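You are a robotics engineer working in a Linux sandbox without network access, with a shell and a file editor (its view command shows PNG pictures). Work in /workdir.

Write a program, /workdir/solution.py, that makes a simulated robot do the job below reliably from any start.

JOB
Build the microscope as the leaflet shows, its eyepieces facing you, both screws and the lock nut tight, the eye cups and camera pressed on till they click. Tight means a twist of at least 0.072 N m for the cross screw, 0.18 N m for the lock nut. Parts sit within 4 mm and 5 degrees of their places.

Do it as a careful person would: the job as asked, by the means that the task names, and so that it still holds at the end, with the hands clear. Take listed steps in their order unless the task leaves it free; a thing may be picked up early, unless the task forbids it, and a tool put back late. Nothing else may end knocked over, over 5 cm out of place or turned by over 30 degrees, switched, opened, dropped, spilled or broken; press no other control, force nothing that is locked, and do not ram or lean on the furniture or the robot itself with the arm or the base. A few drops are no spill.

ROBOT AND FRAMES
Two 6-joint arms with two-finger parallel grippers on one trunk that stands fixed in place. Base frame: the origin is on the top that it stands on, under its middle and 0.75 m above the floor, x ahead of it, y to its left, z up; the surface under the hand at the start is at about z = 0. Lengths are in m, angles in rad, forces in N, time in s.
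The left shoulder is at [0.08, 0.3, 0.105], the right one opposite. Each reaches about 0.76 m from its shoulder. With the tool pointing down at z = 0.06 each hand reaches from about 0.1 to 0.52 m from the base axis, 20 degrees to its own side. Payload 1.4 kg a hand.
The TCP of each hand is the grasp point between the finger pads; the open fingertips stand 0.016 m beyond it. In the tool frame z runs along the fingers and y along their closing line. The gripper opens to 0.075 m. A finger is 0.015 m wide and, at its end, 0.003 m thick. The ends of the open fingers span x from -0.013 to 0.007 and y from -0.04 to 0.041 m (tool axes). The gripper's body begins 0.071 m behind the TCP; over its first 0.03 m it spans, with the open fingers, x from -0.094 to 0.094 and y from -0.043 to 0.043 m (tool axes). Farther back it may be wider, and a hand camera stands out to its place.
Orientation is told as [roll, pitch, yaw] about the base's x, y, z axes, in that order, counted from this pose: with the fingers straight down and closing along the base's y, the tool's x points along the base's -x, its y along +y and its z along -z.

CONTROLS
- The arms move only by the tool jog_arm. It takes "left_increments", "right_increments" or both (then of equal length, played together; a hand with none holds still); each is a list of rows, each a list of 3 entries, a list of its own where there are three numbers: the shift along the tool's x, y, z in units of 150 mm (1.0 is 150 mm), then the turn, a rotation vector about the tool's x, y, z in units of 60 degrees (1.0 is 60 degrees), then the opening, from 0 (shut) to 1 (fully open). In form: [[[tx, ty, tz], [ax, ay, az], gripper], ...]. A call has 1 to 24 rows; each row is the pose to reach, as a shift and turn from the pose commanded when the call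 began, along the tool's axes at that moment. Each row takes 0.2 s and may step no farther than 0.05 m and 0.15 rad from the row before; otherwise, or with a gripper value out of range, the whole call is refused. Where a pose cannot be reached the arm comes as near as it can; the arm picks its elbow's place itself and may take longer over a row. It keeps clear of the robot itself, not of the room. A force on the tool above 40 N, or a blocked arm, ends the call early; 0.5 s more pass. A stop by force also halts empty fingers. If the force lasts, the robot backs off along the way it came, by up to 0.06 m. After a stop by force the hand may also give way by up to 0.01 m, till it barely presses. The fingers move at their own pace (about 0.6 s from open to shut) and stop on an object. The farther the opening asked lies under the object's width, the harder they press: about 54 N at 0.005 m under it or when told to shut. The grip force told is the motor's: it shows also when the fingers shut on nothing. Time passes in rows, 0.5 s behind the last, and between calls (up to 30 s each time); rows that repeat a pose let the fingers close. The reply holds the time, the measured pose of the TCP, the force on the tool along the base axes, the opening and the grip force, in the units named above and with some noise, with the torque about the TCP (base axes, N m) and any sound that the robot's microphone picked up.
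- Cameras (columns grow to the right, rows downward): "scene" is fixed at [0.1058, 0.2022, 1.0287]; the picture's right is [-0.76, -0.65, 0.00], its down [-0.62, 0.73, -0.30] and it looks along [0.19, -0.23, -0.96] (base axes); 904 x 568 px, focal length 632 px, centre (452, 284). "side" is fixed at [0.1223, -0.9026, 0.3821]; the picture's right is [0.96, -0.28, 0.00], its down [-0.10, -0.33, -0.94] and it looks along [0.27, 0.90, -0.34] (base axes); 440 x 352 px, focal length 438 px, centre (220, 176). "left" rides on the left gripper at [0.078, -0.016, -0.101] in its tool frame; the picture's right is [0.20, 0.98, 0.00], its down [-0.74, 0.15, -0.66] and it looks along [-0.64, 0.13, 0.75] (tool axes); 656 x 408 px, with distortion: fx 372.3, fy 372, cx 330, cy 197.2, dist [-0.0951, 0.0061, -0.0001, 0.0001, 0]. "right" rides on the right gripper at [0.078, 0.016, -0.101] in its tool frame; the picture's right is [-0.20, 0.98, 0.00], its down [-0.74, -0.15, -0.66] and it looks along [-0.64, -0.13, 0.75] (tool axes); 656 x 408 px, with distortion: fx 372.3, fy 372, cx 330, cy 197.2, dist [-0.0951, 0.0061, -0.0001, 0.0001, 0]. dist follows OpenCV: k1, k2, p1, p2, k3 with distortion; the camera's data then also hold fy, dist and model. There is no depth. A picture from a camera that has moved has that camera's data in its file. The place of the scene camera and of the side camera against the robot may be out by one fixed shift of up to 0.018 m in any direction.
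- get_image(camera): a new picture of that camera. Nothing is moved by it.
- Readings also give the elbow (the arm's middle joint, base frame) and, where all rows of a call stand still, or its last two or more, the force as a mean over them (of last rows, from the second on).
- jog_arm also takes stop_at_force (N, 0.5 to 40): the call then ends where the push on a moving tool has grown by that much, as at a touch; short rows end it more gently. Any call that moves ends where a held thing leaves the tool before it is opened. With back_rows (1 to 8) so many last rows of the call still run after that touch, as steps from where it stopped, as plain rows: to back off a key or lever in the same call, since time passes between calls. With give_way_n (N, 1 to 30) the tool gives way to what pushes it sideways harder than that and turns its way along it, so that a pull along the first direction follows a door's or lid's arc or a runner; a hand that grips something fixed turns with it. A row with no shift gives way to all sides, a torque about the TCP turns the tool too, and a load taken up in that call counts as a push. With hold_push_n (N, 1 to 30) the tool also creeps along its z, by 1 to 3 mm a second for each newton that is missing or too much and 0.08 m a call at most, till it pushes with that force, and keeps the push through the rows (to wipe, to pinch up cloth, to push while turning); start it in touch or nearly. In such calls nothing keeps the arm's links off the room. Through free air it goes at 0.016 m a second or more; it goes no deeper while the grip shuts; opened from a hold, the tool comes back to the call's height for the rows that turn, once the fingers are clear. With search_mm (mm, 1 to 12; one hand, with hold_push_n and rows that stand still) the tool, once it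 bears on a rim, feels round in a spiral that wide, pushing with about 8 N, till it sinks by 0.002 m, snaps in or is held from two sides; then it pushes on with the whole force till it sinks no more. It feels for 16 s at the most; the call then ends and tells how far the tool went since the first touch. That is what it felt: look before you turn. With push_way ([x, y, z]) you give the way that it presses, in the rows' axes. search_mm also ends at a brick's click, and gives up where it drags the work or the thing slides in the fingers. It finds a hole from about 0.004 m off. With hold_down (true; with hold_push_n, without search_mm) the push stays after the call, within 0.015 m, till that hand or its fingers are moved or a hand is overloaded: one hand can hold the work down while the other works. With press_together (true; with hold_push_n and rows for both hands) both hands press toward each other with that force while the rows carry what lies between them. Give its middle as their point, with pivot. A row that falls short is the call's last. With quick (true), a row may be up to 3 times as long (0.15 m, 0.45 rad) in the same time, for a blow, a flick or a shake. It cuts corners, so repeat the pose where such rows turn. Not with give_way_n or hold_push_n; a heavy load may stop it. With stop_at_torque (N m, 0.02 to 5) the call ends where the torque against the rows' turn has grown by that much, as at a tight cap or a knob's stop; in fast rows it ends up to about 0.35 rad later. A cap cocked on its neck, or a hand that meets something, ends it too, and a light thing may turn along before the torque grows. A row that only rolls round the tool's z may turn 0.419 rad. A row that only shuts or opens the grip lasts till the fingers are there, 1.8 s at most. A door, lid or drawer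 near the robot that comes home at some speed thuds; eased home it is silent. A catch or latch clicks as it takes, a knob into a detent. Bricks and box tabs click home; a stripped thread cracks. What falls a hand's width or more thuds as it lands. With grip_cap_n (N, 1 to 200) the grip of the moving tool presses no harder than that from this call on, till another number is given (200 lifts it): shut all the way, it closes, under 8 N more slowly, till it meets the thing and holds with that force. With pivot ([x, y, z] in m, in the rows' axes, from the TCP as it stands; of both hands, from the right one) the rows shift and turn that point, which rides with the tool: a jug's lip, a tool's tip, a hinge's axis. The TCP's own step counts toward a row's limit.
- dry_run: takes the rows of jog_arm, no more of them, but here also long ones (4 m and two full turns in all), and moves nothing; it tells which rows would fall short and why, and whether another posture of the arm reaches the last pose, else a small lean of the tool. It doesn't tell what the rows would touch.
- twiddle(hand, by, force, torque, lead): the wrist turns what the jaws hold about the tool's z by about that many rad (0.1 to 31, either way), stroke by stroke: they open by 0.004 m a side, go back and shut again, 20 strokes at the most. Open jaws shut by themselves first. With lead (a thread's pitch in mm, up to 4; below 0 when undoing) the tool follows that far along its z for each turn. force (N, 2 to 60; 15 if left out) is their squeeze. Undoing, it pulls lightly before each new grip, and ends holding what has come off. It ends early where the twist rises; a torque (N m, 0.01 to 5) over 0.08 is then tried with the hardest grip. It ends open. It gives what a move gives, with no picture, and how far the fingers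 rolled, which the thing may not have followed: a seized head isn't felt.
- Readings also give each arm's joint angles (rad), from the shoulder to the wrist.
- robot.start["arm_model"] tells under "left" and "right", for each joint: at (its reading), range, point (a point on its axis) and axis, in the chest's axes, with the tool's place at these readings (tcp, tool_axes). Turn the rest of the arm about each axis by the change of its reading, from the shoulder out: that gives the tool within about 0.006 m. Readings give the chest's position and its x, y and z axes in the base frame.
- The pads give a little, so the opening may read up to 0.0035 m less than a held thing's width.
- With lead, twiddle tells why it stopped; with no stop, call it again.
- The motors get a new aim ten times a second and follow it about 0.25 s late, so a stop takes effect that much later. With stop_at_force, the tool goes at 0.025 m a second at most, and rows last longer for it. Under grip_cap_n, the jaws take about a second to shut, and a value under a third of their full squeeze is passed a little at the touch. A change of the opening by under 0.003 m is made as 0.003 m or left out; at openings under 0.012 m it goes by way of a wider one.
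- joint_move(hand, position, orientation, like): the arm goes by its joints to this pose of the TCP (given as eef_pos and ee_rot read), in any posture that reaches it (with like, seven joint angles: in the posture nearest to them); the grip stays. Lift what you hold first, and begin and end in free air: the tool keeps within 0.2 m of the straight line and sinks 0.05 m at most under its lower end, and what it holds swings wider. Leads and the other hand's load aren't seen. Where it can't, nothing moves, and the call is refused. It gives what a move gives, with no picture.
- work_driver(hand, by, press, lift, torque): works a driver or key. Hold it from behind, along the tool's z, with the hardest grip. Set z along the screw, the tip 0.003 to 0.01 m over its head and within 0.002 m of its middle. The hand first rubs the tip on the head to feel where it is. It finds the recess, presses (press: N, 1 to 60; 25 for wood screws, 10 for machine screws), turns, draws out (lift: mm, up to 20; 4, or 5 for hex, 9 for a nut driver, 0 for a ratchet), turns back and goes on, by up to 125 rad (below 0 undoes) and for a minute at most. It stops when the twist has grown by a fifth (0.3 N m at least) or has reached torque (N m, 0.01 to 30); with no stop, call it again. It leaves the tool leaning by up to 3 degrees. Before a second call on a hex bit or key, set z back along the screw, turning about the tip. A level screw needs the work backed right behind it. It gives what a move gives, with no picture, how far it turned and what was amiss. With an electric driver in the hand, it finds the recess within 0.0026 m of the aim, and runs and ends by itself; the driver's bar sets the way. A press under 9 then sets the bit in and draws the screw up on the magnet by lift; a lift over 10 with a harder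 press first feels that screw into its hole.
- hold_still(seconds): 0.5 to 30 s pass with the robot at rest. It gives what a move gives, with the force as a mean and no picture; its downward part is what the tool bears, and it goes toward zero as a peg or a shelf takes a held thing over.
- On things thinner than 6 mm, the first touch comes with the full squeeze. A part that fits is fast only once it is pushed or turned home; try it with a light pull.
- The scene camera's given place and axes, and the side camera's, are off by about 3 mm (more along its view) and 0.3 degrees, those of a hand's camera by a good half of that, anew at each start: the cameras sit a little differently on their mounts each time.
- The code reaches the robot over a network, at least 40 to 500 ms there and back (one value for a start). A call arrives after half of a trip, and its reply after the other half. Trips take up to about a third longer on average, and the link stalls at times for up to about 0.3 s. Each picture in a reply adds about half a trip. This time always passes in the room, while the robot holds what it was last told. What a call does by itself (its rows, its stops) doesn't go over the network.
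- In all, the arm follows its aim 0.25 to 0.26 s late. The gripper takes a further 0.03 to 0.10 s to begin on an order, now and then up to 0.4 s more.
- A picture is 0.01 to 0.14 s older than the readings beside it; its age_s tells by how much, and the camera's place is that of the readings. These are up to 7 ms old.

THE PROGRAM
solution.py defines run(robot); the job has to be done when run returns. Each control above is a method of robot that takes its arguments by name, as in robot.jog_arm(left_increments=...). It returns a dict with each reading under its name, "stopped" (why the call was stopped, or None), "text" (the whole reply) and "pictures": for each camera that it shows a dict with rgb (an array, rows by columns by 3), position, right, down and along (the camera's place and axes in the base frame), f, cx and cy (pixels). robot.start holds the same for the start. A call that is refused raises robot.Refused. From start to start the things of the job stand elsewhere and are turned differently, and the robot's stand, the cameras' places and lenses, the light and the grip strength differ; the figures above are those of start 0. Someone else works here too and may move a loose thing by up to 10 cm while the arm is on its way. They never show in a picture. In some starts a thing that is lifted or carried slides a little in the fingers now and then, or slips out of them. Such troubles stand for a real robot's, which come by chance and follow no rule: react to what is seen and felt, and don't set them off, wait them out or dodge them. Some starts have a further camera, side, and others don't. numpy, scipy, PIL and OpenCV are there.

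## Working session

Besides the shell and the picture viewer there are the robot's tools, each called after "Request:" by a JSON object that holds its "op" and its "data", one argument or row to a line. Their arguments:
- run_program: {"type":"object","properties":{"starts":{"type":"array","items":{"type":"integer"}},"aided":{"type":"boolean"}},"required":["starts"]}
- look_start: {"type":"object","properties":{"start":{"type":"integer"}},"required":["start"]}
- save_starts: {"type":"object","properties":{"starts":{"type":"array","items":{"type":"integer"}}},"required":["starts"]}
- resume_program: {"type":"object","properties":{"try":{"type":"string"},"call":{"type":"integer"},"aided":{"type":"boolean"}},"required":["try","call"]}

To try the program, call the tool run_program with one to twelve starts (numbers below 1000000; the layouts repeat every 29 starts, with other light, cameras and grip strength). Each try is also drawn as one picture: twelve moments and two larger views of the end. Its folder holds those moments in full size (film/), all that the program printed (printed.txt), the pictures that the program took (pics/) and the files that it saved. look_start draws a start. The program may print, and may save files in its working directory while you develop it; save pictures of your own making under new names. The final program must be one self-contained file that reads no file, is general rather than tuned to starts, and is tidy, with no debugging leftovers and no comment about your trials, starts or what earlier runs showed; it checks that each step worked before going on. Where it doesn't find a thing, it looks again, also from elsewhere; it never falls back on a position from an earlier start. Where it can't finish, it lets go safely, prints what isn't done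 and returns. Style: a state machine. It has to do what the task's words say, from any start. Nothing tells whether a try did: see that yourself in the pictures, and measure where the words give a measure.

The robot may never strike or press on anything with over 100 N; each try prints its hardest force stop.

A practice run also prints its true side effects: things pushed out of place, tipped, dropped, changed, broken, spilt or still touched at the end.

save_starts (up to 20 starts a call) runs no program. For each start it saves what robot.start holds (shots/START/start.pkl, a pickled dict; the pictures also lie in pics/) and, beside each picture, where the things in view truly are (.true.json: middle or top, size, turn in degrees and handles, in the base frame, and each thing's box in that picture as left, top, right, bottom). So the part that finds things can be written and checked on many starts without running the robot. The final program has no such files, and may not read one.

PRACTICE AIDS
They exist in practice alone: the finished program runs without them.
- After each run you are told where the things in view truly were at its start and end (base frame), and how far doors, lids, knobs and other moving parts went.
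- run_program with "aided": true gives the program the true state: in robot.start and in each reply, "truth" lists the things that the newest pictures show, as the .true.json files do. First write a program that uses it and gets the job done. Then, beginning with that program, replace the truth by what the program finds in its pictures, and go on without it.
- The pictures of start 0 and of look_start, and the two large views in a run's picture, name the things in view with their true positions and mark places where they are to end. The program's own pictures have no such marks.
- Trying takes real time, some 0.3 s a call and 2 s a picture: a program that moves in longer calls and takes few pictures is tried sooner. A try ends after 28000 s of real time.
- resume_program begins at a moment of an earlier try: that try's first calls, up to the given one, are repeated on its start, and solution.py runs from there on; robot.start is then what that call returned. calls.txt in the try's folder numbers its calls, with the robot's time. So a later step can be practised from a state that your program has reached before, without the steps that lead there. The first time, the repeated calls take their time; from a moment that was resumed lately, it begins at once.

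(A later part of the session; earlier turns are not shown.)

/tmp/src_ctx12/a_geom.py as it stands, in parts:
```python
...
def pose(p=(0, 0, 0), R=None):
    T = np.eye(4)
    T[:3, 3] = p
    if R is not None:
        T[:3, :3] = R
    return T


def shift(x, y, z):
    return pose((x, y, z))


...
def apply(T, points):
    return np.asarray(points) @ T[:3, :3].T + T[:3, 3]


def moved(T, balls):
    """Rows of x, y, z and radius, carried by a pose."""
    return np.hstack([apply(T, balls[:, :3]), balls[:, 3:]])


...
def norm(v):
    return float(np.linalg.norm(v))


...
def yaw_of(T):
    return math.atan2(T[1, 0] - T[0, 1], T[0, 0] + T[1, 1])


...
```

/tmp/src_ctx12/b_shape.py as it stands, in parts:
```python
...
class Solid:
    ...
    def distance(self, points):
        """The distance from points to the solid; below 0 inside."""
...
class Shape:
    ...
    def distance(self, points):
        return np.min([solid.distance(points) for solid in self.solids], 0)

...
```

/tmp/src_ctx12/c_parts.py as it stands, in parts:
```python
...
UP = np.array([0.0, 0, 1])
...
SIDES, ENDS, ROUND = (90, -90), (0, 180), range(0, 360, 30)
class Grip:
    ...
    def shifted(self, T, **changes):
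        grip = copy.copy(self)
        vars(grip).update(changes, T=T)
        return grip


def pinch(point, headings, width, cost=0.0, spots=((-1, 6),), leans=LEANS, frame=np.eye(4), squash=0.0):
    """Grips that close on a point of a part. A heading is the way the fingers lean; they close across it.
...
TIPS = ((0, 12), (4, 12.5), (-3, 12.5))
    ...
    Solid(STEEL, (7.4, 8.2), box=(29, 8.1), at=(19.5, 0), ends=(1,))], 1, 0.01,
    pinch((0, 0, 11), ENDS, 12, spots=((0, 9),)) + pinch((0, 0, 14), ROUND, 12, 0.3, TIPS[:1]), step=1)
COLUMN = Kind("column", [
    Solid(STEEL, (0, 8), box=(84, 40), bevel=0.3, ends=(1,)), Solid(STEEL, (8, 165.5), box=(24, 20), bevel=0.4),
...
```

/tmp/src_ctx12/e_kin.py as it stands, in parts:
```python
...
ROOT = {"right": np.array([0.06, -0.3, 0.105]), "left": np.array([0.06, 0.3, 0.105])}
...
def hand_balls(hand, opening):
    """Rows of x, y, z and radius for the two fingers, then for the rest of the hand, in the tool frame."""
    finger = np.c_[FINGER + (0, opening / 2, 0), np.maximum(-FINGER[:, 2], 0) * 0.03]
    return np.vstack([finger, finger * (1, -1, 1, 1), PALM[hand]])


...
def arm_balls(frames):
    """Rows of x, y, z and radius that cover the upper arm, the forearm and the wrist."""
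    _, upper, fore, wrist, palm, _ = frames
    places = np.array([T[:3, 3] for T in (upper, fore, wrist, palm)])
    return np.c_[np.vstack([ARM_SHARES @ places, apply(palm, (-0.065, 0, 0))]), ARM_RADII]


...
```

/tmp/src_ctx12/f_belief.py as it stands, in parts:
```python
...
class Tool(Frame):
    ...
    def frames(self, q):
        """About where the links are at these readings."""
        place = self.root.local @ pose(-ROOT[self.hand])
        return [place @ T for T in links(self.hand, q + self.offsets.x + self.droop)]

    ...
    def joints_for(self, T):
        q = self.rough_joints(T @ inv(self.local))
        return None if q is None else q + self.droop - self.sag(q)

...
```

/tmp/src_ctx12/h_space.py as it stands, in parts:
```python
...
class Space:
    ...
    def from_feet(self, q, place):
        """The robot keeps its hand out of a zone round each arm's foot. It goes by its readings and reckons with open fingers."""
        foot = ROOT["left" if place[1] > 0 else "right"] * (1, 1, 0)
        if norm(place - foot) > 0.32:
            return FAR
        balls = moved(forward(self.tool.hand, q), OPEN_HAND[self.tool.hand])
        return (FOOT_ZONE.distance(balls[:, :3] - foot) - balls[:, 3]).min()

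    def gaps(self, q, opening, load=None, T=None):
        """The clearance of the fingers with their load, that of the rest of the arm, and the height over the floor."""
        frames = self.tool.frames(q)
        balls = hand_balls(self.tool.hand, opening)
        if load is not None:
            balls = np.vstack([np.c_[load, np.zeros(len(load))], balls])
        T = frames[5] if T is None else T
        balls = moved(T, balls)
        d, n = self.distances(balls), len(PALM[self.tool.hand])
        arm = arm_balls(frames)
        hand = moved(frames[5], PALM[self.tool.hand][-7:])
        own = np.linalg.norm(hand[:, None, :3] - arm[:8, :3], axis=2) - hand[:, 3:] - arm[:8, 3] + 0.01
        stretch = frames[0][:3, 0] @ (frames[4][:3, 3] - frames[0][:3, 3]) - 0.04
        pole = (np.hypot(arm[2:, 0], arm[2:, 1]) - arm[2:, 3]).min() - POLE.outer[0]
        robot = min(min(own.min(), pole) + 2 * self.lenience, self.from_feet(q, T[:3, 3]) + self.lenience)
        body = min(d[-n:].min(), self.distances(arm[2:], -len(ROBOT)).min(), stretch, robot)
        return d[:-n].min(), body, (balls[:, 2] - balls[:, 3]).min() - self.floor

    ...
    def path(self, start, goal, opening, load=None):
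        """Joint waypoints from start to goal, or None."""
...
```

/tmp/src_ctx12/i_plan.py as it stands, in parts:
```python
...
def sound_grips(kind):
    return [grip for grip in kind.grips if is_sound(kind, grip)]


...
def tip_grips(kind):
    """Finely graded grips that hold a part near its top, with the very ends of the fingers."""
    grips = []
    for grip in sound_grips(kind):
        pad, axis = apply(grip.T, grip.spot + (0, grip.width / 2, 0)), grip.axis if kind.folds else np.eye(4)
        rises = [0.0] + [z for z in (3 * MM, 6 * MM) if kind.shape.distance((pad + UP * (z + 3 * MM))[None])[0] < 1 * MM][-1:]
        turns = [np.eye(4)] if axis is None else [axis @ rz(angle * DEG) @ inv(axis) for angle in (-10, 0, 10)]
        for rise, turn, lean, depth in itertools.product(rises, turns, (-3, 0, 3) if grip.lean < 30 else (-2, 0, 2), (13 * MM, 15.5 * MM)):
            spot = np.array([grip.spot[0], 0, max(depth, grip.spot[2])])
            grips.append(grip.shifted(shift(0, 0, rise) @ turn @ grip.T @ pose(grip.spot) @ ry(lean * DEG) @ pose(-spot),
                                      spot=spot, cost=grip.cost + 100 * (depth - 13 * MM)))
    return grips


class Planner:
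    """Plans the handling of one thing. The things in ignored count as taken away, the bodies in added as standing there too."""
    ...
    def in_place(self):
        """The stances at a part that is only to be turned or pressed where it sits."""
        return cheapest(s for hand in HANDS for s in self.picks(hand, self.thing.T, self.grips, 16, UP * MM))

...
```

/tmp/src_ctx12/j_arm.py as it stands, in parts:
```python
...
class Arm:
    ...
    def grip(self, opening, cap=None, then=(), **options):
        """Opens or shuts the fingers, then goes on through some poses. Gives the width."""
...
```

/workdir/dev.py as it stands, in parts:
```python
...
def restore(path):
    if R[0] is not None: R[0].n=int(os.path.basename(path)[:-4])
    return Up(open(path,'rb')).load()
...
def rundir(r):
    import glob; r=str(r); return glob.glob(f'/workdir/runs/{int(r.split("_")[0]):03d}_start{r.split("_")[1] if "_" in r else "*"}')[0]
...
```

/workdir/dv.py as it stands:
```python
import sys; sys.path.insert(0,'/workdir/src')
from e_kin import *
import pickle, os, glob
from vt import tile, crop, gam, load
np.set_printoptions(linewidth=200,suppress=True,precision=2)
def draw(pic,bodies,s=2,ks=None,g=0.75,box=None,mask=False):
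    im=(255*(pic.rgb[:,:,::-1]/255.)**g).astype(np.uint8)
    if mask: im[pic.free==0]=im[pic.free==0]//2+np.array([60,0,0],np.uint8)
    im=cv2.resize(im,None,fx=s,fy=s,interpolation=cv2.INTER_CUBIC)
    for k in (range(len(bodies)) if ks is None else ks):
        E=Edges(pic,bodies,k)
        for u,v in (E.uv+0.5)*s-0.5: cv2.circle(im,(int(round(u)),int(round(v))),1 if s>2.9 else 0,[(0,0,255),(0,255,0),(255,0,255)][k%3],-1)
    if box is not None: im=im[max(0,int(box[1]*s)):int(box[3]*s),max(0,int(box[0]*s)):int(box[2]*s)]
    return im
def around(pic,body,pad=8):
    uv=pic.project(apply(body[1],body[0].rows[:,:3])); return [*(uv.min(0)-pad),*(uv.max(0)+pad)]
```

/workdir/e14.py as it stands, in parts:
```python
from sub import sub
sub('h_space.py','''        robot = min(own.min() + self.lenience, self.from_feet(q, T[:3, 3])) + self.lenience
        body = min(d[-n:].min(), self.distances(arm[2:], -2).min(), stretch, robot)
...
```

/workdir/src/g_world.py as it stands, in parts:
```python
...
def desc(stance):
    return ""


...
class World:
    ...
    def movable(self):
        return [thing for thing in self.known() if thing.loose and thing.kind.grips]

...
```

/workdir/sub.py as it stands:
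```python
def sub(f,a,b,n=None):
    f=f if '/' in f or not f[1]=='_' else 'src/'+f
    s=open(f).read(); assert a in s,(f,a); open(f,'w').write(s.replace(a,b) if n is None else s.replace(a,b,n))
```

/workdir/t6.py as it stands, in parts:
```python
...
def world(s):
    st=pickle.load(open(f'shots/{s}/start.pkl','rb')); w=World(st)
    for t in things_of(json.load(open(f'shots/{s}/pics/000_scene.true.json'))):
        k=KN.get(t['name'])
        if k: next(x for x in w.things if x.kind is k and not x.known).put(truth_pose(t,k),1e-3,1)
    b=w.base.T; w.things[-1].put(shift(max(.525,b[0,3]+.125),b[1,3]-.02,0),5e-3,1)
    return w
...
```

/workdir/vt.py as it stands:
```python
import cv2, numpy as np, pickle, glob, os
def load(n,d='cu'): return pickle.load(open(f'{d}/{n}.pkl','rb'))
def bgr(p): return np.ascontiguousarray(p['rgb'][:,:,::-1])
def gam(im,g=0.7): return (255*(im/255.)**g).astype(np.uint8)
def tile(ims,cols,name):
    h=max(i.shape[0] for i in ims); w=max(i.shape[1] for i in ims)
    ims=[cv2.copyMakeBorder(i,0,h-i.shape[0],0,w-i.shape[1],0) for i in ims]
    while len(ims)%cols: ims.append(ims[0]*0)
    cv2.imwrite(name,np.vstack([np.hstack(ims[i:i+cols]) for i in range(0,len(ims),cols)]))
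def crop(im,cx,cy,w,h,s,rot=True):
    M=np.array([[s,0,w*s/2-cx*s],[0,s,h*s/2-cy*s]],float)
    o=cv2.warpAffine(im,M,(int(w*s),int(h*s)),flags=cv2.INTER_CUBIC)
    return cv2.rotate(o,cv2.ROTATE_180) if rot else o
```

View /workdir/v/a.png

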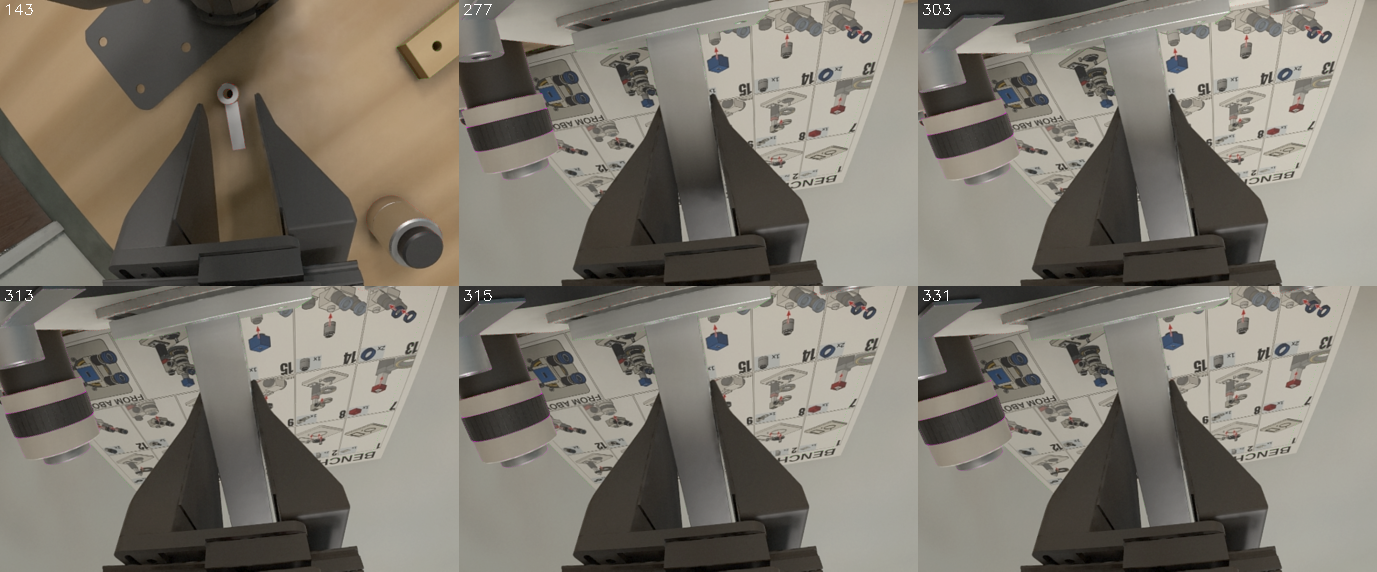

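```bash
cd /workdir && grep -n -A4 "^FOOT_ZONE\|^ARM_FOOT\|^STAND\|^POLE" src/*.py | cut -c1-230 | head -24; grep -n -A14 "^def arm_balls" src/e_kin.py | cut -c1-200; grep -n -B1 -A9 "^PALM" src/e_kin.py | cut -c1-200; grep -E "^14[3-8]\b" runs/065_start14/calls.txt | cut -c1-200; cat > t75.py <<'E'
from dev import *
import sys
job=restore(f'{rundir(sys.argv[1])}/ck/{sys.argv[2]}.pkl'); e=job.errand; w=job.world; st=e.pick; hand=st.hand
print(desc(st), st.T[:3,3], st.way, st.standoff)
for back in (0.014,0.006,0):
    T=pose(st.way*back)@st.T@st.grip.T; tool=w.tools[hand]; q=tool.joints_for(T); fr=tool.frames(q)
    B=moved(T,hand_balls(hand,st.opening)); foot=ROOT[hand]*(1,1,0)
    d=ARM_FOOT.distance(B[:,:3]-foot)-B[:,3]; k=d.argmin()
    z=FOOT_ZONE.distance(B[:,:3]-foot)-B[:,3]
    arm=arm_balls(fr); own=np.linalg.norm(B[:,None,:3]-arm[:8,:3],axis=2)-B[:,3:]-arm[:8,3]; i,j=np.unravel_index(own.argmin(),own.shape)
    print(back,q.round(2),'foot %.1f'%(d[k]*1e3),(B[k]-np.r_[foot,0]).round(3),'zone %.1f'%(z.min()*1e3),'own %.1f'%(own.min()*1e3),i-len(B),j,(B[i]-np.r_[foot,0]).round(3),(arm[j]-np.r_[foot,0]).round(3),'low %.1f'%((B[:,2]-B[:,3]).min()*1e3))
E
python3 t75.py 65_14 138
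```

```text
src/c_parts.py:127:POLE = Solid(BLACK, (0, 900), d=50)
src/c_parts.py:128:STAND = Shape([Solid(BLACK, (0, 40), d=120), POLE], 50)
src/c_parts.py:129:ARM_FOOT = Shape([Solid(BLACK, (0, 22), box=(80, 204)), Solid(BLACK, (0, 150), d=110)], 50)
src/c_parts.py:130:FOOT_ZONE = Shape([Solid(BLACK, (0, 58), box=(66, 202)), Solid(BLACK, (0, 116), d=126)], 50)
src/c_parts.py-131-
src/c_parts.py-132-
src/c_parts.py-133-class Thread:
src/c_parts.py-134-    """A thread's travel and pitch, the twist that shows it is tight, the squeeze, and the fingertips' height on its head."""
--
src/i_plan.py:5:STANDOFFS = (40 * MM, 55 * MM, 70 * MM)
src/i_plan.py-6-BODY_GAP, JOINT_GAP = 4 * MM, 0.07
src/i_plan.py-7-EASY_PLACE = np.array([0.35, -0.3, 0])
src/i_plan.py-8-LOW_POINTS = np.array([(x * MM, y * MM, z * MM, 1) for x, z in ((7, 16), (-6, 16), (-94, -59), (90, -100)) for y in (3, -3)]).T
src/i_plan.py-9-
116:def arm_balls(frames):
117-    """Rows of x, y, z and radius that cover the upper arm, the forearm and the wrist."""
118-    _, upper, fore, wrist, palm, _ = frames
119-    places = np.array([T[:3, 3] for T in (upper, fore, wrist, palm)])
120-    return np.c_[np.vstack([ARM_SHARES @ places, apply(palm, (-0.065, 0, 0))]), ARM_RADII]
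121-
122-
123-FINGER = finger_points()
124-FINGERTIP, TIP_CORNERS = np.array([0, 0, 16]) * MM, np.array([(7, 0, 16), (-6, 0, 16)]) * MM
125-PALM = {hand: palm_balls(hand) for hand in HANDS}
126-ARM_SHARES = np.array([np.roll((1 - s, s, 0, 0), k) for k, n in enumerate((5, 6, 2)) for s in np.arange(1, n + 1) / n])
127-ARM_RADII = np.array([0.055] * 11 + [0.045] * 3)
124-FINGERTIP, TIP_CORNERS = np.array([0, 0, 16]) * MM, np.array([(7, 0, 16), (-6, 0, 16)]) * MM
125:PALM = {hand: palm_balls(hand) for hand in HANDS}
126-ARM_SHARES = np.array([np.roll((1 - s, s, 0, 0), k) for k, n in enumerate((5, 6, 2)) for s in np.arange(1, n + 1) / n])
127-ARM_RADII = np.array([0.055] * 11 + [0.045] * 3)
143 228.0 s get_image
144 229.1 s jog_arm
145 230.7 s jog_arm
146 232.1 s jog_arm
147 233.5 s jog_arm
148 234.4 s jog_arm
r c0.8 l33 w12 h152^ z25 [ 0.13 -0.34  0.  ] [ 0.48 -0.26  0.84] 0.04
0.014 [-0.51  0.2   2.26  1.34 -0.03  0.03] foot 19.9 [ 0.08 -0.03  0.16  0.02] zone 21.8 own -4.9 -5 1 [ 0.08 -0.03  0.17  0.02] [ 0.03 -0.02  0.21  0.06] low 20.0
0.006 [-0.51  0.2   2.29  1.31 -0.03  0.03] foot 13.7 [ 0.08 -0.03  0.16  0.02] zone 17.5 own -9.5 -5 0 [ 0.08 -0.03  0.17  0.02] [ 0.02 -0.01  0.16  0.06] low 13.3
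0 [-0.51  0.2   2.31  1.28 -0.03  0.03] foot 9.7 [ 0.08 -0.03  0.15  0.02] zone 14.2 own -13.3 -5 0 [ 0.07 -0.03  0.16  0.02] [ 0.02 -0.01  0.16  0.06] low 8.2
```

```bash
cd /workdir && grep -E "errand|TROUBLE" runs/065_start34/log.txt | tail -8 | cut -c1-130; n=$(grep -E "errand (right|left) clip" runs/065_start34/log.txt | tail -3 | head -1 | cut -d' ' -f1); python3 t75.py 65_34 $n; grep -n -A12 "^def palm_balls" src/e_kin.py | cut -c1-200; cat t50.py | head -30 | cut -c1-200
```

```text
156 TROUBLE the hand does not come to the stage clip
156 TROUBLE there is no way to get at the right clip
180 errand right clip stage clip False r c1.1 l39 w12 h146^ z21 r c1.0 l39 w12 h60^ z21 [0.232 -0.338]
190 TROUBLE the hand does not come to the stage clip
190 TROUBLE there is no way to get at the right clip
213 errand right clip stage clip False r c1.1 l39 w12 h146^ z21 r c1.3 l39 w12 h60^ z21 [0.227 -0.348]
223 TROUBLE the hand does not come to the stage clip
223 TROUBLE there is no way to get at the right clip
r c1.1 l39 w12 h146^ z21 [ 0.13 -0.34  0.  ] [ 0.55 -0.37  0.75] 0.04
0.014 [-0.56  0.29  2.27  1.27 -0.02 -0.03] foot 19.4 [ 0.06 -0.05  0.02  0.  ] zone 14.5 own -10.4 -5 1 [ 0.1  -0.04  0.17  0.02] [ 0.05 -0.03  0.2   0.06] low 12.2
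0.006 [-0.56  0.3   2.3   1.24 -0.02 -0.03] foot 14.9 [ 0.06 -0.05  0.02  0.  ] zone 9.3 own -12.0 -6 0 [ 0.09 -0.03  0.15  0.02] [ 0.03 -0.02  0.15  0.06] low 6.2
0 [-0.56  0.3   2.32  1.21 -0.02 -0.03] foot 11.7 [ 0.05 -0.04  0.01  0.  ] zone 5.4 own -15.5 -6 0 [ 0.09 -0.03  0.15  0.02] [ 0.03 -0.02  0.15  0.06] low 1.6
107:def palm_balls(hand):
108-    """Rows of x, y, z and radius that cover the gripper's body and its camera, in the tool frame."""
109-    side = 1 if hand == "right" else -1
110-    rail = [(*p, 10) for p in grid(np.linspace(-84, -3, 7), np.linspace(-43, 43, 7), (-69, -80))]
111-    motor = [(-44, 0, z, 36) for z in (-105, -130, -155)]
112-    camera = [(x, 16 * side, z, r) for x, z, r in ((78, -101, 17), (85, -109, 17), (58, -110, 11), (42, -112, 11), (26, -112, 11), (10, -112, 11))]
113-    return np.array(rail + motor + camera) * MM
114-
115-
116-def arm_balls(frames):
117-    """Rows of x, y, z and radius that cover the upper arm, the forearm and the wrist."""
118-    _, upper, fore, wrist, palm, _ = frames
119-    places = np.array([T[:3, 3] for T in (upper, fore, wrist, palm)])
# offline whole-job plan with an ideal robot from a survey checkpoint: t50.py 63_29 ...
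from dev import *
import dev,glob,sys,o_job,k_hands,l_fit,m_turn,n_base,j_arm
LOG=[]
def nt(*a):
    if a[0] in('errand','errand staging','TROUBLE','facing','swing','pressing','straighten'): LOG.append(' '.join(map(fmt,a)))
for m in MODS:
    if hasattr(sys.modules[m],'note'): sys.modules[m].note=nt
class All(dict):
    def get(s,k,d=None): return 1.0
class FV:
    quality=All(); amount=All()
    def shows(s,t): return True
    def lacks(s,t,q=0): return False
def play(a,goals,**o):
    a.aim=a.told=goals[-1] if len(goals) else a.aim; a.tool.read(a.told); a.reply=dict(a.reply,stopped=None); return True
def grip(a,opening,cap=None,then=(),**o):
    a.opening=opening; a.tool.width=max(opening,W[0]-1.5*MM if opening<W[0] else 0); a.play([a.aim,*then]); return a.tool.width
W=[0]
_seize=Hands.seize
def seize(H,t,st): W[0]=st.grip.width; return _seize(H,t,st)
_travel=Arm.travel
def travel(a,q,opening=None,floor=0.0):
    _travel(a,q,opening,floor)
    if not a.held: a.tool.width=a.opening
Arm.play,Arm.grip,Hands.seize,Arm.travel=play,grip,seize,travel
Hands.look=lambda H,*a,**k: FV()
Hands.vouches=lambda H,v,t: True
Hands.look_round=lambda H: None
Hands.find=lambda H,*a: None
```

```bash
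cd /workdir && sed -n 1,58p src/c_parts.py | cut -c1-200; grep -n "^CAMERA" -A3 src/c_parts.py | cut -c1-200; tail -22 t50.py | cut -c1-220; python3 - <<'E'
from dev import *
for r in ('65_34','65_14','65_29'):
    import glob
    ns=sorted(int(os.path.basename(f)[:-4]) for f in glob.glob(rundir(r)+'/ck/*.pkl')); job=restore(f'{rundir(r)}/ck/{ns[0]}.pkl')
    print(r,[(t.kind.name,t.T[:2,3].round(3).tolist(),round(yaw_of(t.T)/DEG)) for t in job.world.movable() if norm(t.T[:2,3]-ROOT['right'][:2])<0.11 or norm(t.T[:2,3]-ROOT['left'][:2])<0.11])
E
```

```text
from b_shape import *
# ---------------------------------------------------------------------------------------------
# The kit. Each part stands on its z = 0; its front is toward -y.

UP = np.array([0.0, 0, 1])
DOWN = np.diag([-1.0, 1, -1, 1])
LEANS = (0, 10, 20, 27, 33, 39, 45, 51, 57, 64, 72)
SIDES, ENDS, ROUND = (90, -90), (0, 180), range(0, 360, 30)


class Grip:
    """The tool's pose in a part's frame, and the width between the pads. They shut on a soft part only by squash.

    axis is the frame of the pinched piece, where that is round."""

    def __init__(self, T, width, cost, lean, spot, squash, axis):
        self.T, self.width, self.cost, self.lean, self.spot, self.squash, self.axis = T, width, cost, lean, spot, squash, axis

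    def shifted(self, T, **changes):
        grip = copy.copy(self)
        vars(grip).update(changes, T=T)
        return grip


def pinch(point, headings, width, cost=0.0, spots=((-1, 6),), leans=LEANS, frame=np.eye(4), squash=0.0):
    """Grips that close on a point of a part. A heading is the way the fingers lean; they close across it.

    A spot is the place (x, z) on the pads, in the tool frame, that meets the point."""
    return [Grip(frame @ mm(*point) @ rz(heading * DEG) @ ry(-lean * DEG) @ DOWN @ rz(flip) @ mm(-x, 0, -z),
                 width * MM, cost + 0.01 * z, lean, np.array([x, 0, z]) * MM, squash * MM, frame @ mm(*point) if headings is ROUND else None)
            for heading in headings for lean in leans for flip in (0, math.pi) for x, z in spots]


class Kind:
    """A kind of thing: its shape, how many turns leave it alike (0: all), its mass and its grips.

    gap is how near the fingers may come to other things when they take it."""

    def __init__(self, name, solids, folds, mass=0.0, grips=(), step=1.5, rests=(np.eye(4),), gap=0.8, blur=0.35):
        self.name, self.shape, self.folds, self.mass, self.gap = name, Shape(solids, step, blur), folds, mass, gap * MM
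        self.grips, self.rests, self.colour = list(grips), rests, solids[0].colour
        self.colours = [2 * solid.colour + side for solid in solids[:2] for side in (0, 1)]
        self.turns = [rz(2 * math.pi * k / (folds or 24)) for k in range(folds or 24)]
        self.skin = np.vstack([solid.skin(6 * self.shape.step) for solid in solids])
        self.sizes = np.array([0.12 if self.colour in (STEEL, PINE) else 0.55, 2.0]) * self.shape.radius


def dots(z, d, x, y=0):
    """A pair of dark holes in a face."""
    return [Solid(BLACK, (z - 1, z + 0.05), d=d, at=(s * x, y), weight=3, ends=(1,)) for s in (1, -1)]


def sleeve(colour, height):
    return Solid(colour, (0, height), box=(36, 32), hole=(24.5, 20.5), bevel=0.6)


TIPS = ((0, 12), (4, 12.5), (-3, 12.5))
CORNERS_OF_PADS = ((0, 13), (4, 13.5), (-3, 13.5))
119:CAMERA = Kind("camera", [
120-    Solid(BLUE, (8, 44.5), box=(40.6, 40.6), bevel=2), Solid(BLACK, (0, 8), d=30, bevel=0.5),
121-    Solid(BLACK, (43, 44.6), box=(15.8, 5.7), weight=2, ends=(1,))], 2, 0.05,
122-    pinch((0, 0, 30), (0, 90), 40) + pinch((0, 0, 36), (0, 90), 40, 0.1, leans=(51, 57, 61)))
        job.saved=1; os.makedirs('off/ck',exist_ok=True); Pk(open(f'off/ck/{job.tag}.pkl','wb')).dump(job)
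o_job.checkpoint=ck
def ex(H,t,step,skipped=0):
    if step.spins: t.reset(t.parent,step.seat.copy(),np.eye(6)*1e-8)
    for b in H.world.built():
        if b.parent and b.doubt(b.parent)[5,5]>1e-3: b.reset(b.parent,b.local,np.eye(6)*1e-8)
    return 1.0
Hands.examine=ex
def first(r):
    ns=sorted(int(os.path.basename(f)[:-4]) for f in glob.glob(rundir(r)+'/ck/*.pkl')); return restore(f'{rundir(r)}/ck/{ns[0]}.pkl')
ALL=[f'59_{s}' for s in (6,8,9,10,11,12,13,14)]+[f'63_{s}' for s in (29,30,31,32,33,34,36,44,45,46,47)]+[f'64_{s}' for s in range(48,58)]
if __name__=='__main__':
    v='-v' in sys.argv; args=[a for a in sys.argv[1:] if a!='-v']
    for r in ALL[0::2] if args==['a'] else ALL[1::2] if args==['b'] else args:
        J=first(r); J.tag=int(r.split('_')[1]); LOG.clear(); t0=time.process_time()
        J.robot=RR
        miss=[t.kind.name for t in J.world.things[:-3] if not t.known]
        with contextlib.redirect_stdout(io.StringIO()): J.run()
        er=[l for l in LOG if l.startswith('errand')]
        print(r,'layout',J.tag%29,'built',len(J.built)-1,'errands',len(er),'missing',miss,'cpu %.0f'%(time.process_time()-t0),[l for l in LOG if l.startswith('turn')],flush=True)
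        for l in LOG:
            if v or l.startswith(('TROUBLE','errand staging')): print('    ',l[:200],flush=True)
65_34 [('stage clip', [0.118, -0.262], 33), ('stage clip', [0.127, -0.336], -34)]
65_14 [('stage clip', [0.132, -0.344], -28)]
65_29 []
```

```bash
cd /workdir && python3 - <<'E'
from sub import sub
sub('h_space.py','''min(min(own.min(), pole) + 2 * self.lenience, self.from_feet(q, T[:3, 3]) + self.lenience)''','''min(own.min(), pole + 2 * self.lenience, self.from_feet(q, T[:3, 3]) + self.lenience)''')
sub('c_parts.py''','''pinch((0, 0, 14), ROUND, 12, 0.3, TIPS[:1]), step=1)''','''pinch((0, 0, 14), ROUND, 12, 0.3, TIPS[:1])
    + pinch((25, 0, 7.8), ENDS, 8.1, 1.5, TIPS[:1]), step=1)''') if 0 else sub('c_parts.py','''pinch((0, 0, 14), ROUND, 12, 0.3, TIPS[:1]), step=1)''','''pinch((0, 0, 14), ROUND, 12, 0.3, TIPS[:1])
    + pinch((25, 0, 7.8), ENDS, 8.1, 1.5, TIPS[:1]), step=1)''')
sub('i_plan.py','''    """Finely graded grips that hold a part near its top, with the very ends of the fingers."""
    grips = []
    for grip in sound_grips(kind):
        pad, axis = apply(grip.T, grip.spot + (0, grip.width / 2, 0)), grip.axis if kind.folds else np.eye(4)
        rises = [0.0] + [z for z in (3 * MM, 6 * MM) if kind.shape.distance((pad + UP * (z + 3 * MM))[None])[0] < 1 * MM][-1:]
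        turns = [np.eye(4)] if axis is None else [axis @ rz(angle * DEG) @ inv(axis) for angle in (-10, 0, 10)]
        for rise, turn, lean, depth in itertools.product(rises, turns, (-3, 0, 3) if grip.lean < 30 else (-2, 0, 2), (13 * MM, 15.5 * MM)):
            spot = np.array([grip.spot[0], 0, max(depth, grip.spot[2])])
            grips.append(grip.shifted(shift(0, 0, rise) @ turn @ grip.T @ pose(grip.spot) @ ry(lean * DEG) @ pose(-spot),
''','''    """Finely graded grips that hold a part near its top or its edge, with the very ends of the fingers."""
    grips = []
    for grip in sound_grips(kind):
        pad, axis = apply(grip.T, grip.spot + (0, grip.width / 2, 0)), grip.axis if kind.folds else np.eye(4)
        along = np.cross(grip.T[:3, 1], UP) * 12 * MM
        rises = [0.0] + [z for z in (3 * MM, 6 * MM) if kind.shape.distance((pad + UP * (z + 3 * MM))[None])[0] < 1 * MM][-1:]
        if axis is None:
            moves = [pose(along * s) for s in (0, 1, -1) if not s or kind.shape.distance((pad + 1.3 * s * along)[None])[0] < 1 * MM]
        else:
            moves = [axis @ rz(angle * DEG) @ inv(axis) for angle in (-10, 0, 10)]
        for rise, move, lean, depth in itertools.product(rises, moves, (-3, 0, 3) if grip.lean < 30 else (-2, 0, 2), (13 * MM, 15.5 * MM)):
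            spot = np.array([grip.spot[0], 0, max(depth, grip.spot[2])])
            grips.append(grip.shifted(shift(0, 0, rise) @ move @ grip.T @ pose(grip.spot) @ ry(lean * DEG) @ pose(-spot),
''')
E
(python3 t50.py 63_29 63_31 63_34 59_14 > oa.txt 2>&1 & python3 t50.py 63_44 64_50 64_51 > ob.txt 2>&1 ; wait); cut -c1-170 oa.txt ob.txt
```

```text
63_29 layout 0 built 19 errands 29 missing [] cpu 65 ['turn left 84', 'turn right 24', 'turn right 116']
     errand staging camera ('camera', 'r c0.5 l33 w40 h-151^ z36', 'r c0.5 l33 w40 h-90^ z36', array([ 0.29, -0.26]))
63_31 layout 2 built 19 errands 26 missing [] cpu 52 ['turn left 68', 'turn right 48', 'turn right 116']
63_34 layout 5 built 19 errands 26 missing [] cpu 54 ['turn right 44', 'turn right 44', 'turn right 116']
59_14 layout 14 built 18 errands 25 missing [] cpu 85 ['turn left 84', 'turn right 48', 'turn right 116']
     errand staging camera None
     errand staging camera None
     errand staging camera None
     TROUBLE there is no way to get at the camera
     TROUBLE there is no way to get at the camera
     TROUBLE there is no way to get at the camera
63_44 layout 15 built 19 errands 24 missing [] cpu 41 ['turn right 52', 'turn right 28', 'turn right 116']
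     errand staging eye cup ('eye cup', 'r c2.0 l10 w34 h110^ z27', 'r c0.7 l10 w34 h-160^ z27', array([ 0.23, -0.24]))
64_50 layout 21 built 19 errands 26 missing [] cpu 47 ['turn right 52', 'turn right 28', 'turn right 116']
     errand staging camera ('camera', 'r c0.4 l27 w40 h-72 z35', 'r c0.5 l27 w40 h-90 z35', array([ 0.18, -0.42]))
64_51 layout 22 built 19 errands 27 missing [] cpu 63 ['turn left 80', 'turn right 64', 'turn right 116']
     errand staging eye cup ('eye cup', 'r c0.8 l33 w34 h120^ z23', 'r c0.6 l33 w34 h-150^ z23', array([ 0.23, -0.41]))
```

```bash
cd /workdir && grep -E "errand|TROUBLE|!.*(force|heard|left)" runs/065_start10/log.txt | grep -v "torque grew" | sed -n '1,200p' | awk '$1>100 && ($1<140 || ($1>470 && $1<500) || ($1>820 && $1<860) || ($1>990 && $1<1075) || ($1>1470))' | cut -c1-135
```

```text
124 errand staging short spacer ('short spacer', 'l c1.4 l51 w36 h-56 z20', 'l c1.1 l51 w36 h-30 z20', array([ 0.48, -0.2 ]))
129 TROUBLE the short spacer has moved
129 errand staging short spacer ('short spacer', 'l c0.9 l51 w36 h-54 z24', 'l c0.8 l51 w36 h-30 z24', array([ 0.48, -0.19]))
482 TROUBLE there is no way to get at the right screw
847 TROUBLE the stage clip is not in its place
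849 errand ring lamp ring lamp False r c0.5 l0 w36 h87 z22 r c0.5 l0 w36 h0 z22 [0.355 -0.172]
1017 errand lock nut lock nut True r c0.8 l27 w32 h60 z19 r c1.6 l27 w32 h3 z19 b1.1 [0.443 -0.316]
1023 TROUBLE the lock nut is not in its place
1034 errand lock nut lock nut True r c0.8 l33 w32 h90^ z18 r c1.5 l33 w32 h-58^ z18 b0.8 [0.443 -0.316]
1036 TROUBLE the lock nut has moved
1036 errand lock nut lock nut True r c0.7 l33 w32 h90^ z18 r c1.5 l33 w32 h-58^ z18 b0.8 [0.443 -0.316]
1046 TROUBLE the lock nut is not in its place
1052 errand lock nut lock nut True r c0.9 l33 w32 h90^ z18 r c1.5 l33 w32 h-58^ z18 b0.8 [0.443 -0.316]
1054 TROUBLE the lock nut has moved
1054 errand lock nut lock nut True r c0.8 l27 w32 h75 z19 r c1.6 l27 w32 h3 z19 b1.1 [0.443 -0.316]
1059 TROUBLE the lock nut is not in its place
1607 TROUBLE the camera tube does not go in
1615 errand camera tube camera tube True r c0.6 l39 w30 h-45 z27 r c1.4 l39 w30 h-12 z27 b0.9 [0.368 -0.301]
1748 errand camera camera False r c0.4 l10 w40 h-7 z36 r c0.4 l10 w40 h-60 z36 [0.32 -0.445]
1766 errand camera camera True r c0.6 l51 w40 h31 z33 r c1.2 l51 w40 h-12 z33 b0.8 [0.369 -0.292]
1842    ! heard: snap
1853 TROUBLE the camera is not in its place
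```

```bash
cd /workdir && python3 - <<'E'
from dev import *
import glob,json
job=restore(f'{rundir("65_10")}/ck/124.pkl'); w=job.world
print([(t.kind.name,t.T[:3,3].round(3).tolist(),round(yaw_of(t.T)/DEG)) for t in w.things[-2:] if t.known], LEAFLET.shape.low,LEAFLET.shape.high)
print([(t.kind.name,t.T[:2,3].round(3).tolist()) for t in w.movable() if t.T[0,3]>0.5])
E
grep -E "^(10(1[7-9]|2[0-3]|3[4-9]|4[0-6])|84[0-8]|18(4[2-9]|5[0-9])) " runs/065_start10/log.txt | grep -v -e "==" -e patch -e errand | cut -c1-150 | head -50; python3 ov.py 65_10 129 1021 1036 1043 1850 1853 -s 0.7 >/dev/null
```

```text
[('leaflet', [0.536, -0.305, -0.0], -2), ('leaflet', [0.55, 0.513, 0.0], -1)] [-0.   -0.21 -0.  ] [0.15 0.21 0.26]
[('short spacer', [0.629, -0.036]), ('binocular head', [0.554, -0.613])]
842   nudged base 0.3882 0.6372 [2.7 10.4 0.1|0.0 0.0 2.3]
842   look barre:287/0.81 head:234/0.73 space:93/0.94 colum:81/0.87 base:22/0.64
842 result 0.9373 93 [-0.4 2.0 -0.6|0.2 -0.1 2.2] [0.7 1.2 0.4|1.1 0.3 2.2]
845   look base:188/0.43 space:159/0.43 lamp:152/0.84 disc:83/0.07 clip:82/0.23 space:81/0.82 colum:70/0.36 clip:36/0.05 screw:11/0.26
845   sought stage clip 0.05039 0.27 [0.0 0.0 0.0|0.0 0.0 0.0]
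845   sought stage clip 0.2265 0.2352 [0.0 0.0 0.0|0.0 0.0 0.0]
845   sought stage clip 0.2265 0.7408 [3.8 -8.9 2.3|0.3 -1.0 -2.0]
845 result 0.735 88.74 [3.3 -8.9 1.4|0.6 -0.0 -2.7] [2.3 1.3 0.9|0.9 1.0 1.2]
845 straighten left clip [3.3 -8.9 1.4|0.6 -0.0 -2.7] r c0.9 l39 w12 h19 z23
847   nudged base 0.4149 0.8767 [-2.4 -11.0 -0.1|0.0 -0.0 -2.0]
847   look base:172/0.88 clip:95/0.29 disc:94/0.47 space:66/0.73 tube:61/0.70 colum:53/0.87 space:42/0.61 nut:23/0.08 lamp:24/0.80 screw:10/0.84 clip:
847   sought stage clip 0.2934 0.3712 [0.0 0.0 0.0|0.0 0.0 0.0]
847 TROUBLE the stage clip is not in its place
1017   look base:335/0.82 lamp:229/0.81 camer:122/0.78 disc:84/0.44 cup:74/0.83 space:70/0.62 arm:66/0.69 eyepi:66/0.73 clip:62/0.44 clip:49/0.74 spac
1017   sought stage clip 0.4411 0.7139 [0.0 -0.0 -0.0|0.0 -0.0 -35.0]
1017 result 0.712 62.19 [-0.1 -0.2 0.1|0.5 0.7 0.8] [0.1 0.1 0.1|0.4 0.3 1.1]
1017 straighten left clip [-0.1 -0.2 0.1|0.5 0.7 0.8] False
1017 swing 116 116
1020   look base:282/0.75 barre:140/0.87 block:122/0.75 nut:74/0.05 tube:45/0.80 clip:39/0.71 space:31/0.29 colum:20/0.83 disc:18/0.91 lamp:9/0.55
1023   look block:213/0.61 base:55/0.91 nut:60/0.01 camer:23/0.74 clip:15/0.57
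1023 TROUBLE the lock nut is not in its place
1034   nudged eye cup 0.02211 0.9634 [3.1 17.9 0.0|0.0 -0.0 -0.0]
1034   look cup:144/0.08 camer:136/0.82 base:25/0.92 cup:66/0.96 tube:42/0.71
1034    review eye cup 0.002692 0.05269
1034 swing 116 116
1036   nudged lock nut 0.02264 0.5765 [-16.0 -0.4 0.1|0.0 -0.0 0.0]
1036   look base:114/0.76 nut:56/0.58 disc:49/0.09 clip:26/0.50
1036 TROUBLE the lock nut has moved
1036 swing 116 116
1038   nudged lock nut 0.1732 0.6152 [2.7 0.3 0.0|0.0 -0.0 -0.0]
1038   look base:113/0.76 nut:57/0.62 disc:44/0.08 clip:31/0.64
1041   look base:100/0.72 nut:68/0.09 disc:28/0.09
1044 grip lock nut 0.0258 [0.4 -0.2 0.4|0.1 0.0 -0.1]
1046 TROUBLE the lock nut is not in its place
1842    ! heard: snap
1843   look camer:56/0.81
1843 pressed 9 [0.9 -0.8 3.1|1.0 -0.3 0.7] [-0.225 -0.276 0.00521] [12.8 -0.145 -0.24] [0.6 1.2 16.7]
1846   look camer:84/0.63
1846 result 0.6289 83.55 [0.6 -1.1 0.8|1.1 -0.3 0.6] [0.6 0.7 0.5|0.3 0.3 1.7]
1848   look base:185/0.88 lamp:204/0.82 cup:178/0.76 cup:153/0.61 head:137/0.55 barre:117/0.83 arm:111/0.67 block:61/0.89 camer:48/0.54 tube:47/0.34 d
1848 result 0.5537 137.4 [0.1 -2.7 -1.8|-1.8 -0.3 -0.8] [0.2 0.3 0.3|0.2 0.2 0.3]
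1848 straighten binocular head [0.1 -2.7 -1.8|-1.8 -0.3 -0.8] False
1849   look base:185/0.89 lamp:205/0.81 cup:180/0.76 cup:152/0.61 head:136/0.55 barre:117/0.84 arm:111/0.66 block:61/0.89 camer:51/0.59 tube:47/0.42 d
1849 result 0.592 51.23 [0.2 -0.4 1.7|1.0 -0.2 3.0] [0.3 0.5 0.4|0.3 0.3 0.9]
1851   look base:150/0.72 cup:190/0.79 head:188/0.37 lamp:121/0.81 block:86/0.82 camer:83/0.49 arm:72/0.63 eyepi:40/0.63 nut:36/0.82 clip:28/0.63 cup:
1851   sought binocular head 0.3675 0.4102 [0.0 0.0 0.0|0.0 0.0 0.0]
1851 result 0.4871 82.75 [0.0 0.3 0.4|-0.3 0.1 2.7] [0.2 0.2 0.2|0.3 0.3 0.9]
1851 straighten camera [0.0 0.3 0.4|-0.3 0.1 2.7] r c0.4 l57 w40 h-10 z32
1853   look base:148/0.76 cup:191/0.75 head:189/0.37 lamp:121/0.79 block:86/0.84 camer:82/0.44 arm:72/0.63 eyepi:40/0.48 cup:38/0.82 nut:36/0.92 clip:
1853   sought binocular head 0.3686 0.3669 [0.0 0.0 0.0|0.0 0.0 0.0]
```

View /workdir/v/a.png

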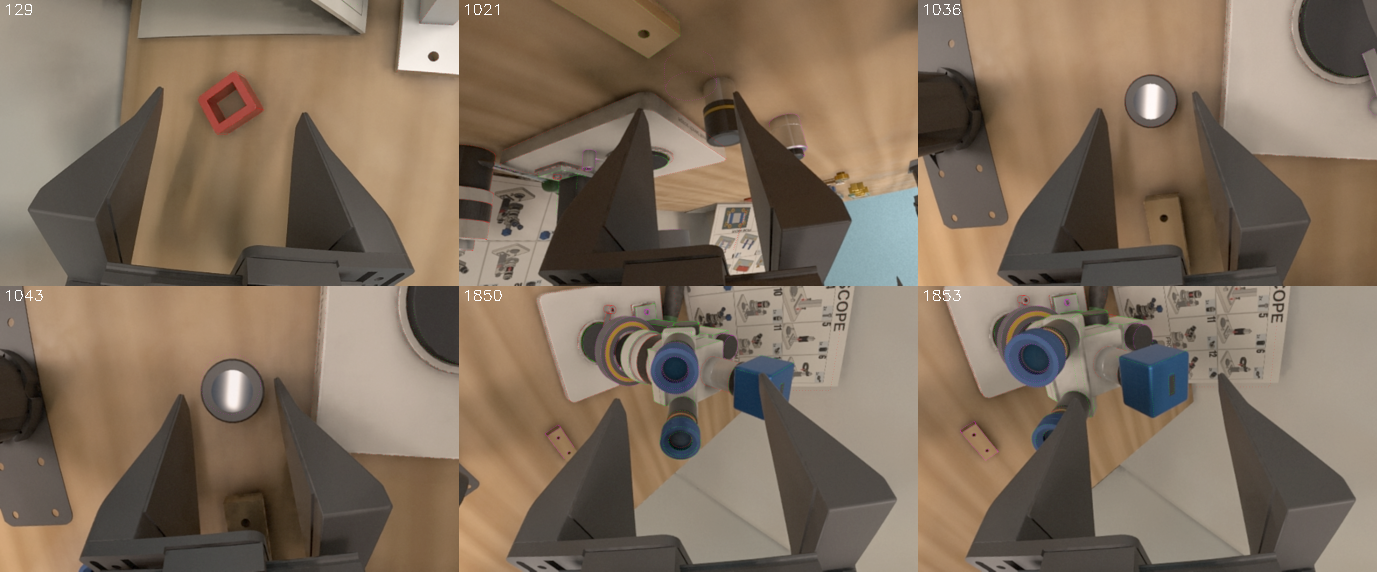

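```bash
cd /workdir && ls runs/065_start10/pics | grep scene | head -30 | tr '\n' ' '; ls runs/065_start10/film | tr '\n' ' '; grep -n -A3 "^LEAFLET" src/c_parts.py | cut -c1-220; python3 - <<'E'
import cv2,glob,numpy as np
from vt import tile
fs=sorted(glob.glob('runs/065_start10/film/*.png')); ims=[]
for f in fs[:12]:
    im=cv2.imread(f); im=cv2.resize(im,None,fx=340/im.shape[1],fy=340/im.shape[1],interpolation=cv2.INTER_AREA); ims.append(im[:ims[0].shape[0]] if ims else im)
tile(ims,4,'v/a.png')
E
```

```text
000_scene.json 000_scene.png 007_scene.json 007_scene.png 1091_scene.json 1091_scene.png 1114_scene.json 1114_scene.png 1128_scene.json 1128_scene.png 1377_scene.json 1377_scene.png 273_scene.json 273_scene.png 282_scene.json 282_scene.png 610_scene.json 610_scene.png 00_0s.png 01_89s.png 02_193s.png 03_379s.png 04_707s.png 05_968s.png 06_1436s.png 07_1962s.png 08_2291s.png 09_2597s.png 10_3032s.png 11_3385s.png 126:LEAFLET = Kind("leaflet", [Solid(PAPER, (0, 297), box=(2, 420), frame=ry(30 * DEG)),
127-                           Solid(PAPER, (0, 1.5), box=(150, 420), at=(80, 0), weight=0)], 1, step=6)
128-POLE = Solid(BLACK, (0, 900), d=50)
129-STAND = Shape([Solid(BLACK, (0, 40), d=120), POLE], 50)
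```

View /workdir/v/a.png

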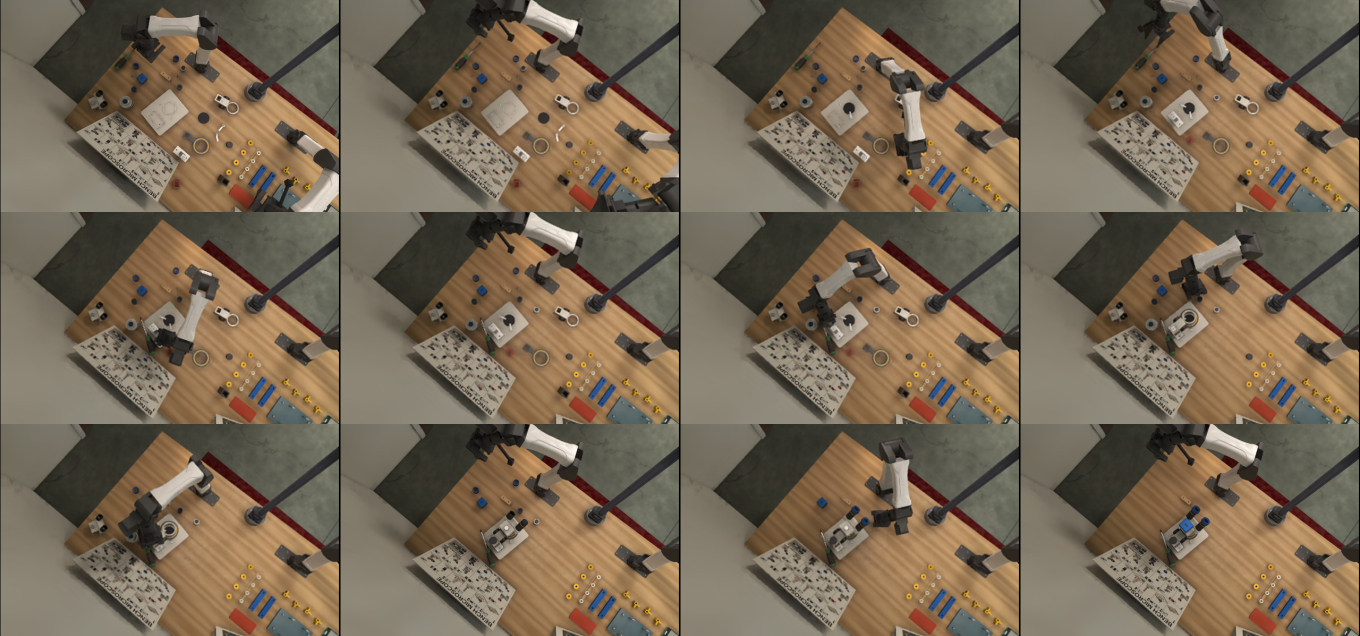

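```bash
cd /workdir && grep -h -E "grip screw 0.00(51|52)" -B0 runs/065_start10/log.txt | cut -c1-60; sed -n '/^class Step/,/^SWING/p' src/c_parts.py | cut -c1-170; python3 - <<'E'
from dev import *
job=restore(f'{rundir("65_45")}/ck/1156.pkl'); w=job.world; t=job.fitted
for s in Planner(w,t).in_place()[:30]:
    z=(s.T@s.grip.T)[:3,2]; print(desc(s),'side %.2f'%abs(z@t.parent.T[:3,0]),end=' | ')
E
```

```text
223 grip screw 0.0052 [-0.3 -1.0 -0.3|0.3 0.0 -0.1]
class Step:
    """A part's place on another one, how deep it goes into or over it, and how far short the hand may let go.

    A part that spins is free to turn in its seat. One with a tilt goes in edge first."""

    def __init__(self, name, kind, carrier, seat, depth, short=0.0, thread=None, clicks=False, spins=False, tilt=0.0):
        self.name, self.kind, self.carrier, self.seat, self.tilt = name, kind, carrier, seat, tilt * DEG
        self.depth, self.short, self.thread, self.clicks, self.spins = depth * MM, short * MM, thread, clicks, spins
        self.highest = thread.travel + 4 * MM if thread else 3.5 * MM if clicks else 2.2 * MM
        self.play = spread(0.25 * MM, np.array([0.3, 0.3, 4 if spins else 0.7 if kind.folds else 0.1]))

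    def offset(self, thing):
        """How far a thing on the carrier is off its place."""
        return min((twist(inv(self.seat @ turn) @ thing.local) for turn in self.kind.turns), key=lambda x: abs(x[5]))

    def place(self, thing, carrier):
        """Takes a part to lie about as it does when it is let go in its seat."""
        A = adjoint(pose(thing.shape.centre))
        doubt = A @ spread(1.5 * MM, np.array([2, 2, 3 if self.kind.folds else 0.1])) @ A.T
        thing.reset(carrier, self.seat @ shift(0, 0, self.thread.travel if self.thread else 0), doubt)
        thing.known, thing.play = True, self.play

    def is_home(self, thing):
        offset = self.offset(thing)
        return offset[2] < self.highest and norm(offset[:2]) < 3 * MM and norm(offset[3:5]) < (12 if self.thread else 4) * DEG

    def seat_in_belief(self, thing):
        """Takes a part to sit as it should. One that spins keeps the heading that was seen."""
        heading, doubt = 0.0, self.play.copy()
        if self.spins:
            heading, doubt[5, 5] = self.offset(thing)[5], thing.doubt(thing.parent)[5, 5]
        thing.reset(thing.parent, self.seat @ rz(heading), doubt)


SWING = math.atan2(24, 46)
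r c0.6 l51 w34 h60 z15 side 0.74 | r c0.6 l33 w34 h34 z17 side 0.53 | r c0.6 l45 w34 h53 z16 side 0.67 | r c0.6 l39 w34 h46 z17 side 0.59 | r c0.6 l57 w34 h65 z14 side 0.80 | r c0.6 l64 w34 h62 z13 side 0.89 | r c0.6 l20 w34 h15 z18 side 0.31 | r c0.6 l27 w34 h17 z18 side 0.38 | r c0.7 l72 w34 h78 z12 side 0.91 | l c0.7 l45 w34 h-66 z16 side 0.72 | l c0.7 l39 w34 h-60 z17 side 0.64 | l c0.7 l33 w34 h-54 z17 side 0.56 | l c0.7 l57 w34 h-67 z14 side 0.82 | l c0.7 l27 w34 h-37 z18 side 0.41 | l c0.7 l51 w34 h-62 z15 side 0.76 | l c0.7 l20 w34 h-27 z18 side 0.26 | l c0.7 l64 w34 h-71 z13 side 0.88 | l c0.7 l27 w34 h-52 z18 side 0.41 | l c0.7 l33 w34 h-62^ z17 side 0.49 | l c0.8 l39 w34 h-71^ z17 side 0.56 | r c0.8 l27 w34 h31 z18 side 0.38 | l c0.8 l45 w34 h-80^ z16 side 0.62 | l c0.8 l10 w34 h-19 z19 side 0.14 | l c0.8 l20 w34 h-40 z18 side 0.31 | l c0.8 l72 w34 h-77 z12 side 0.92 | l c0.8 l51 w34 h-88^ z15 side 0.68 | 
```

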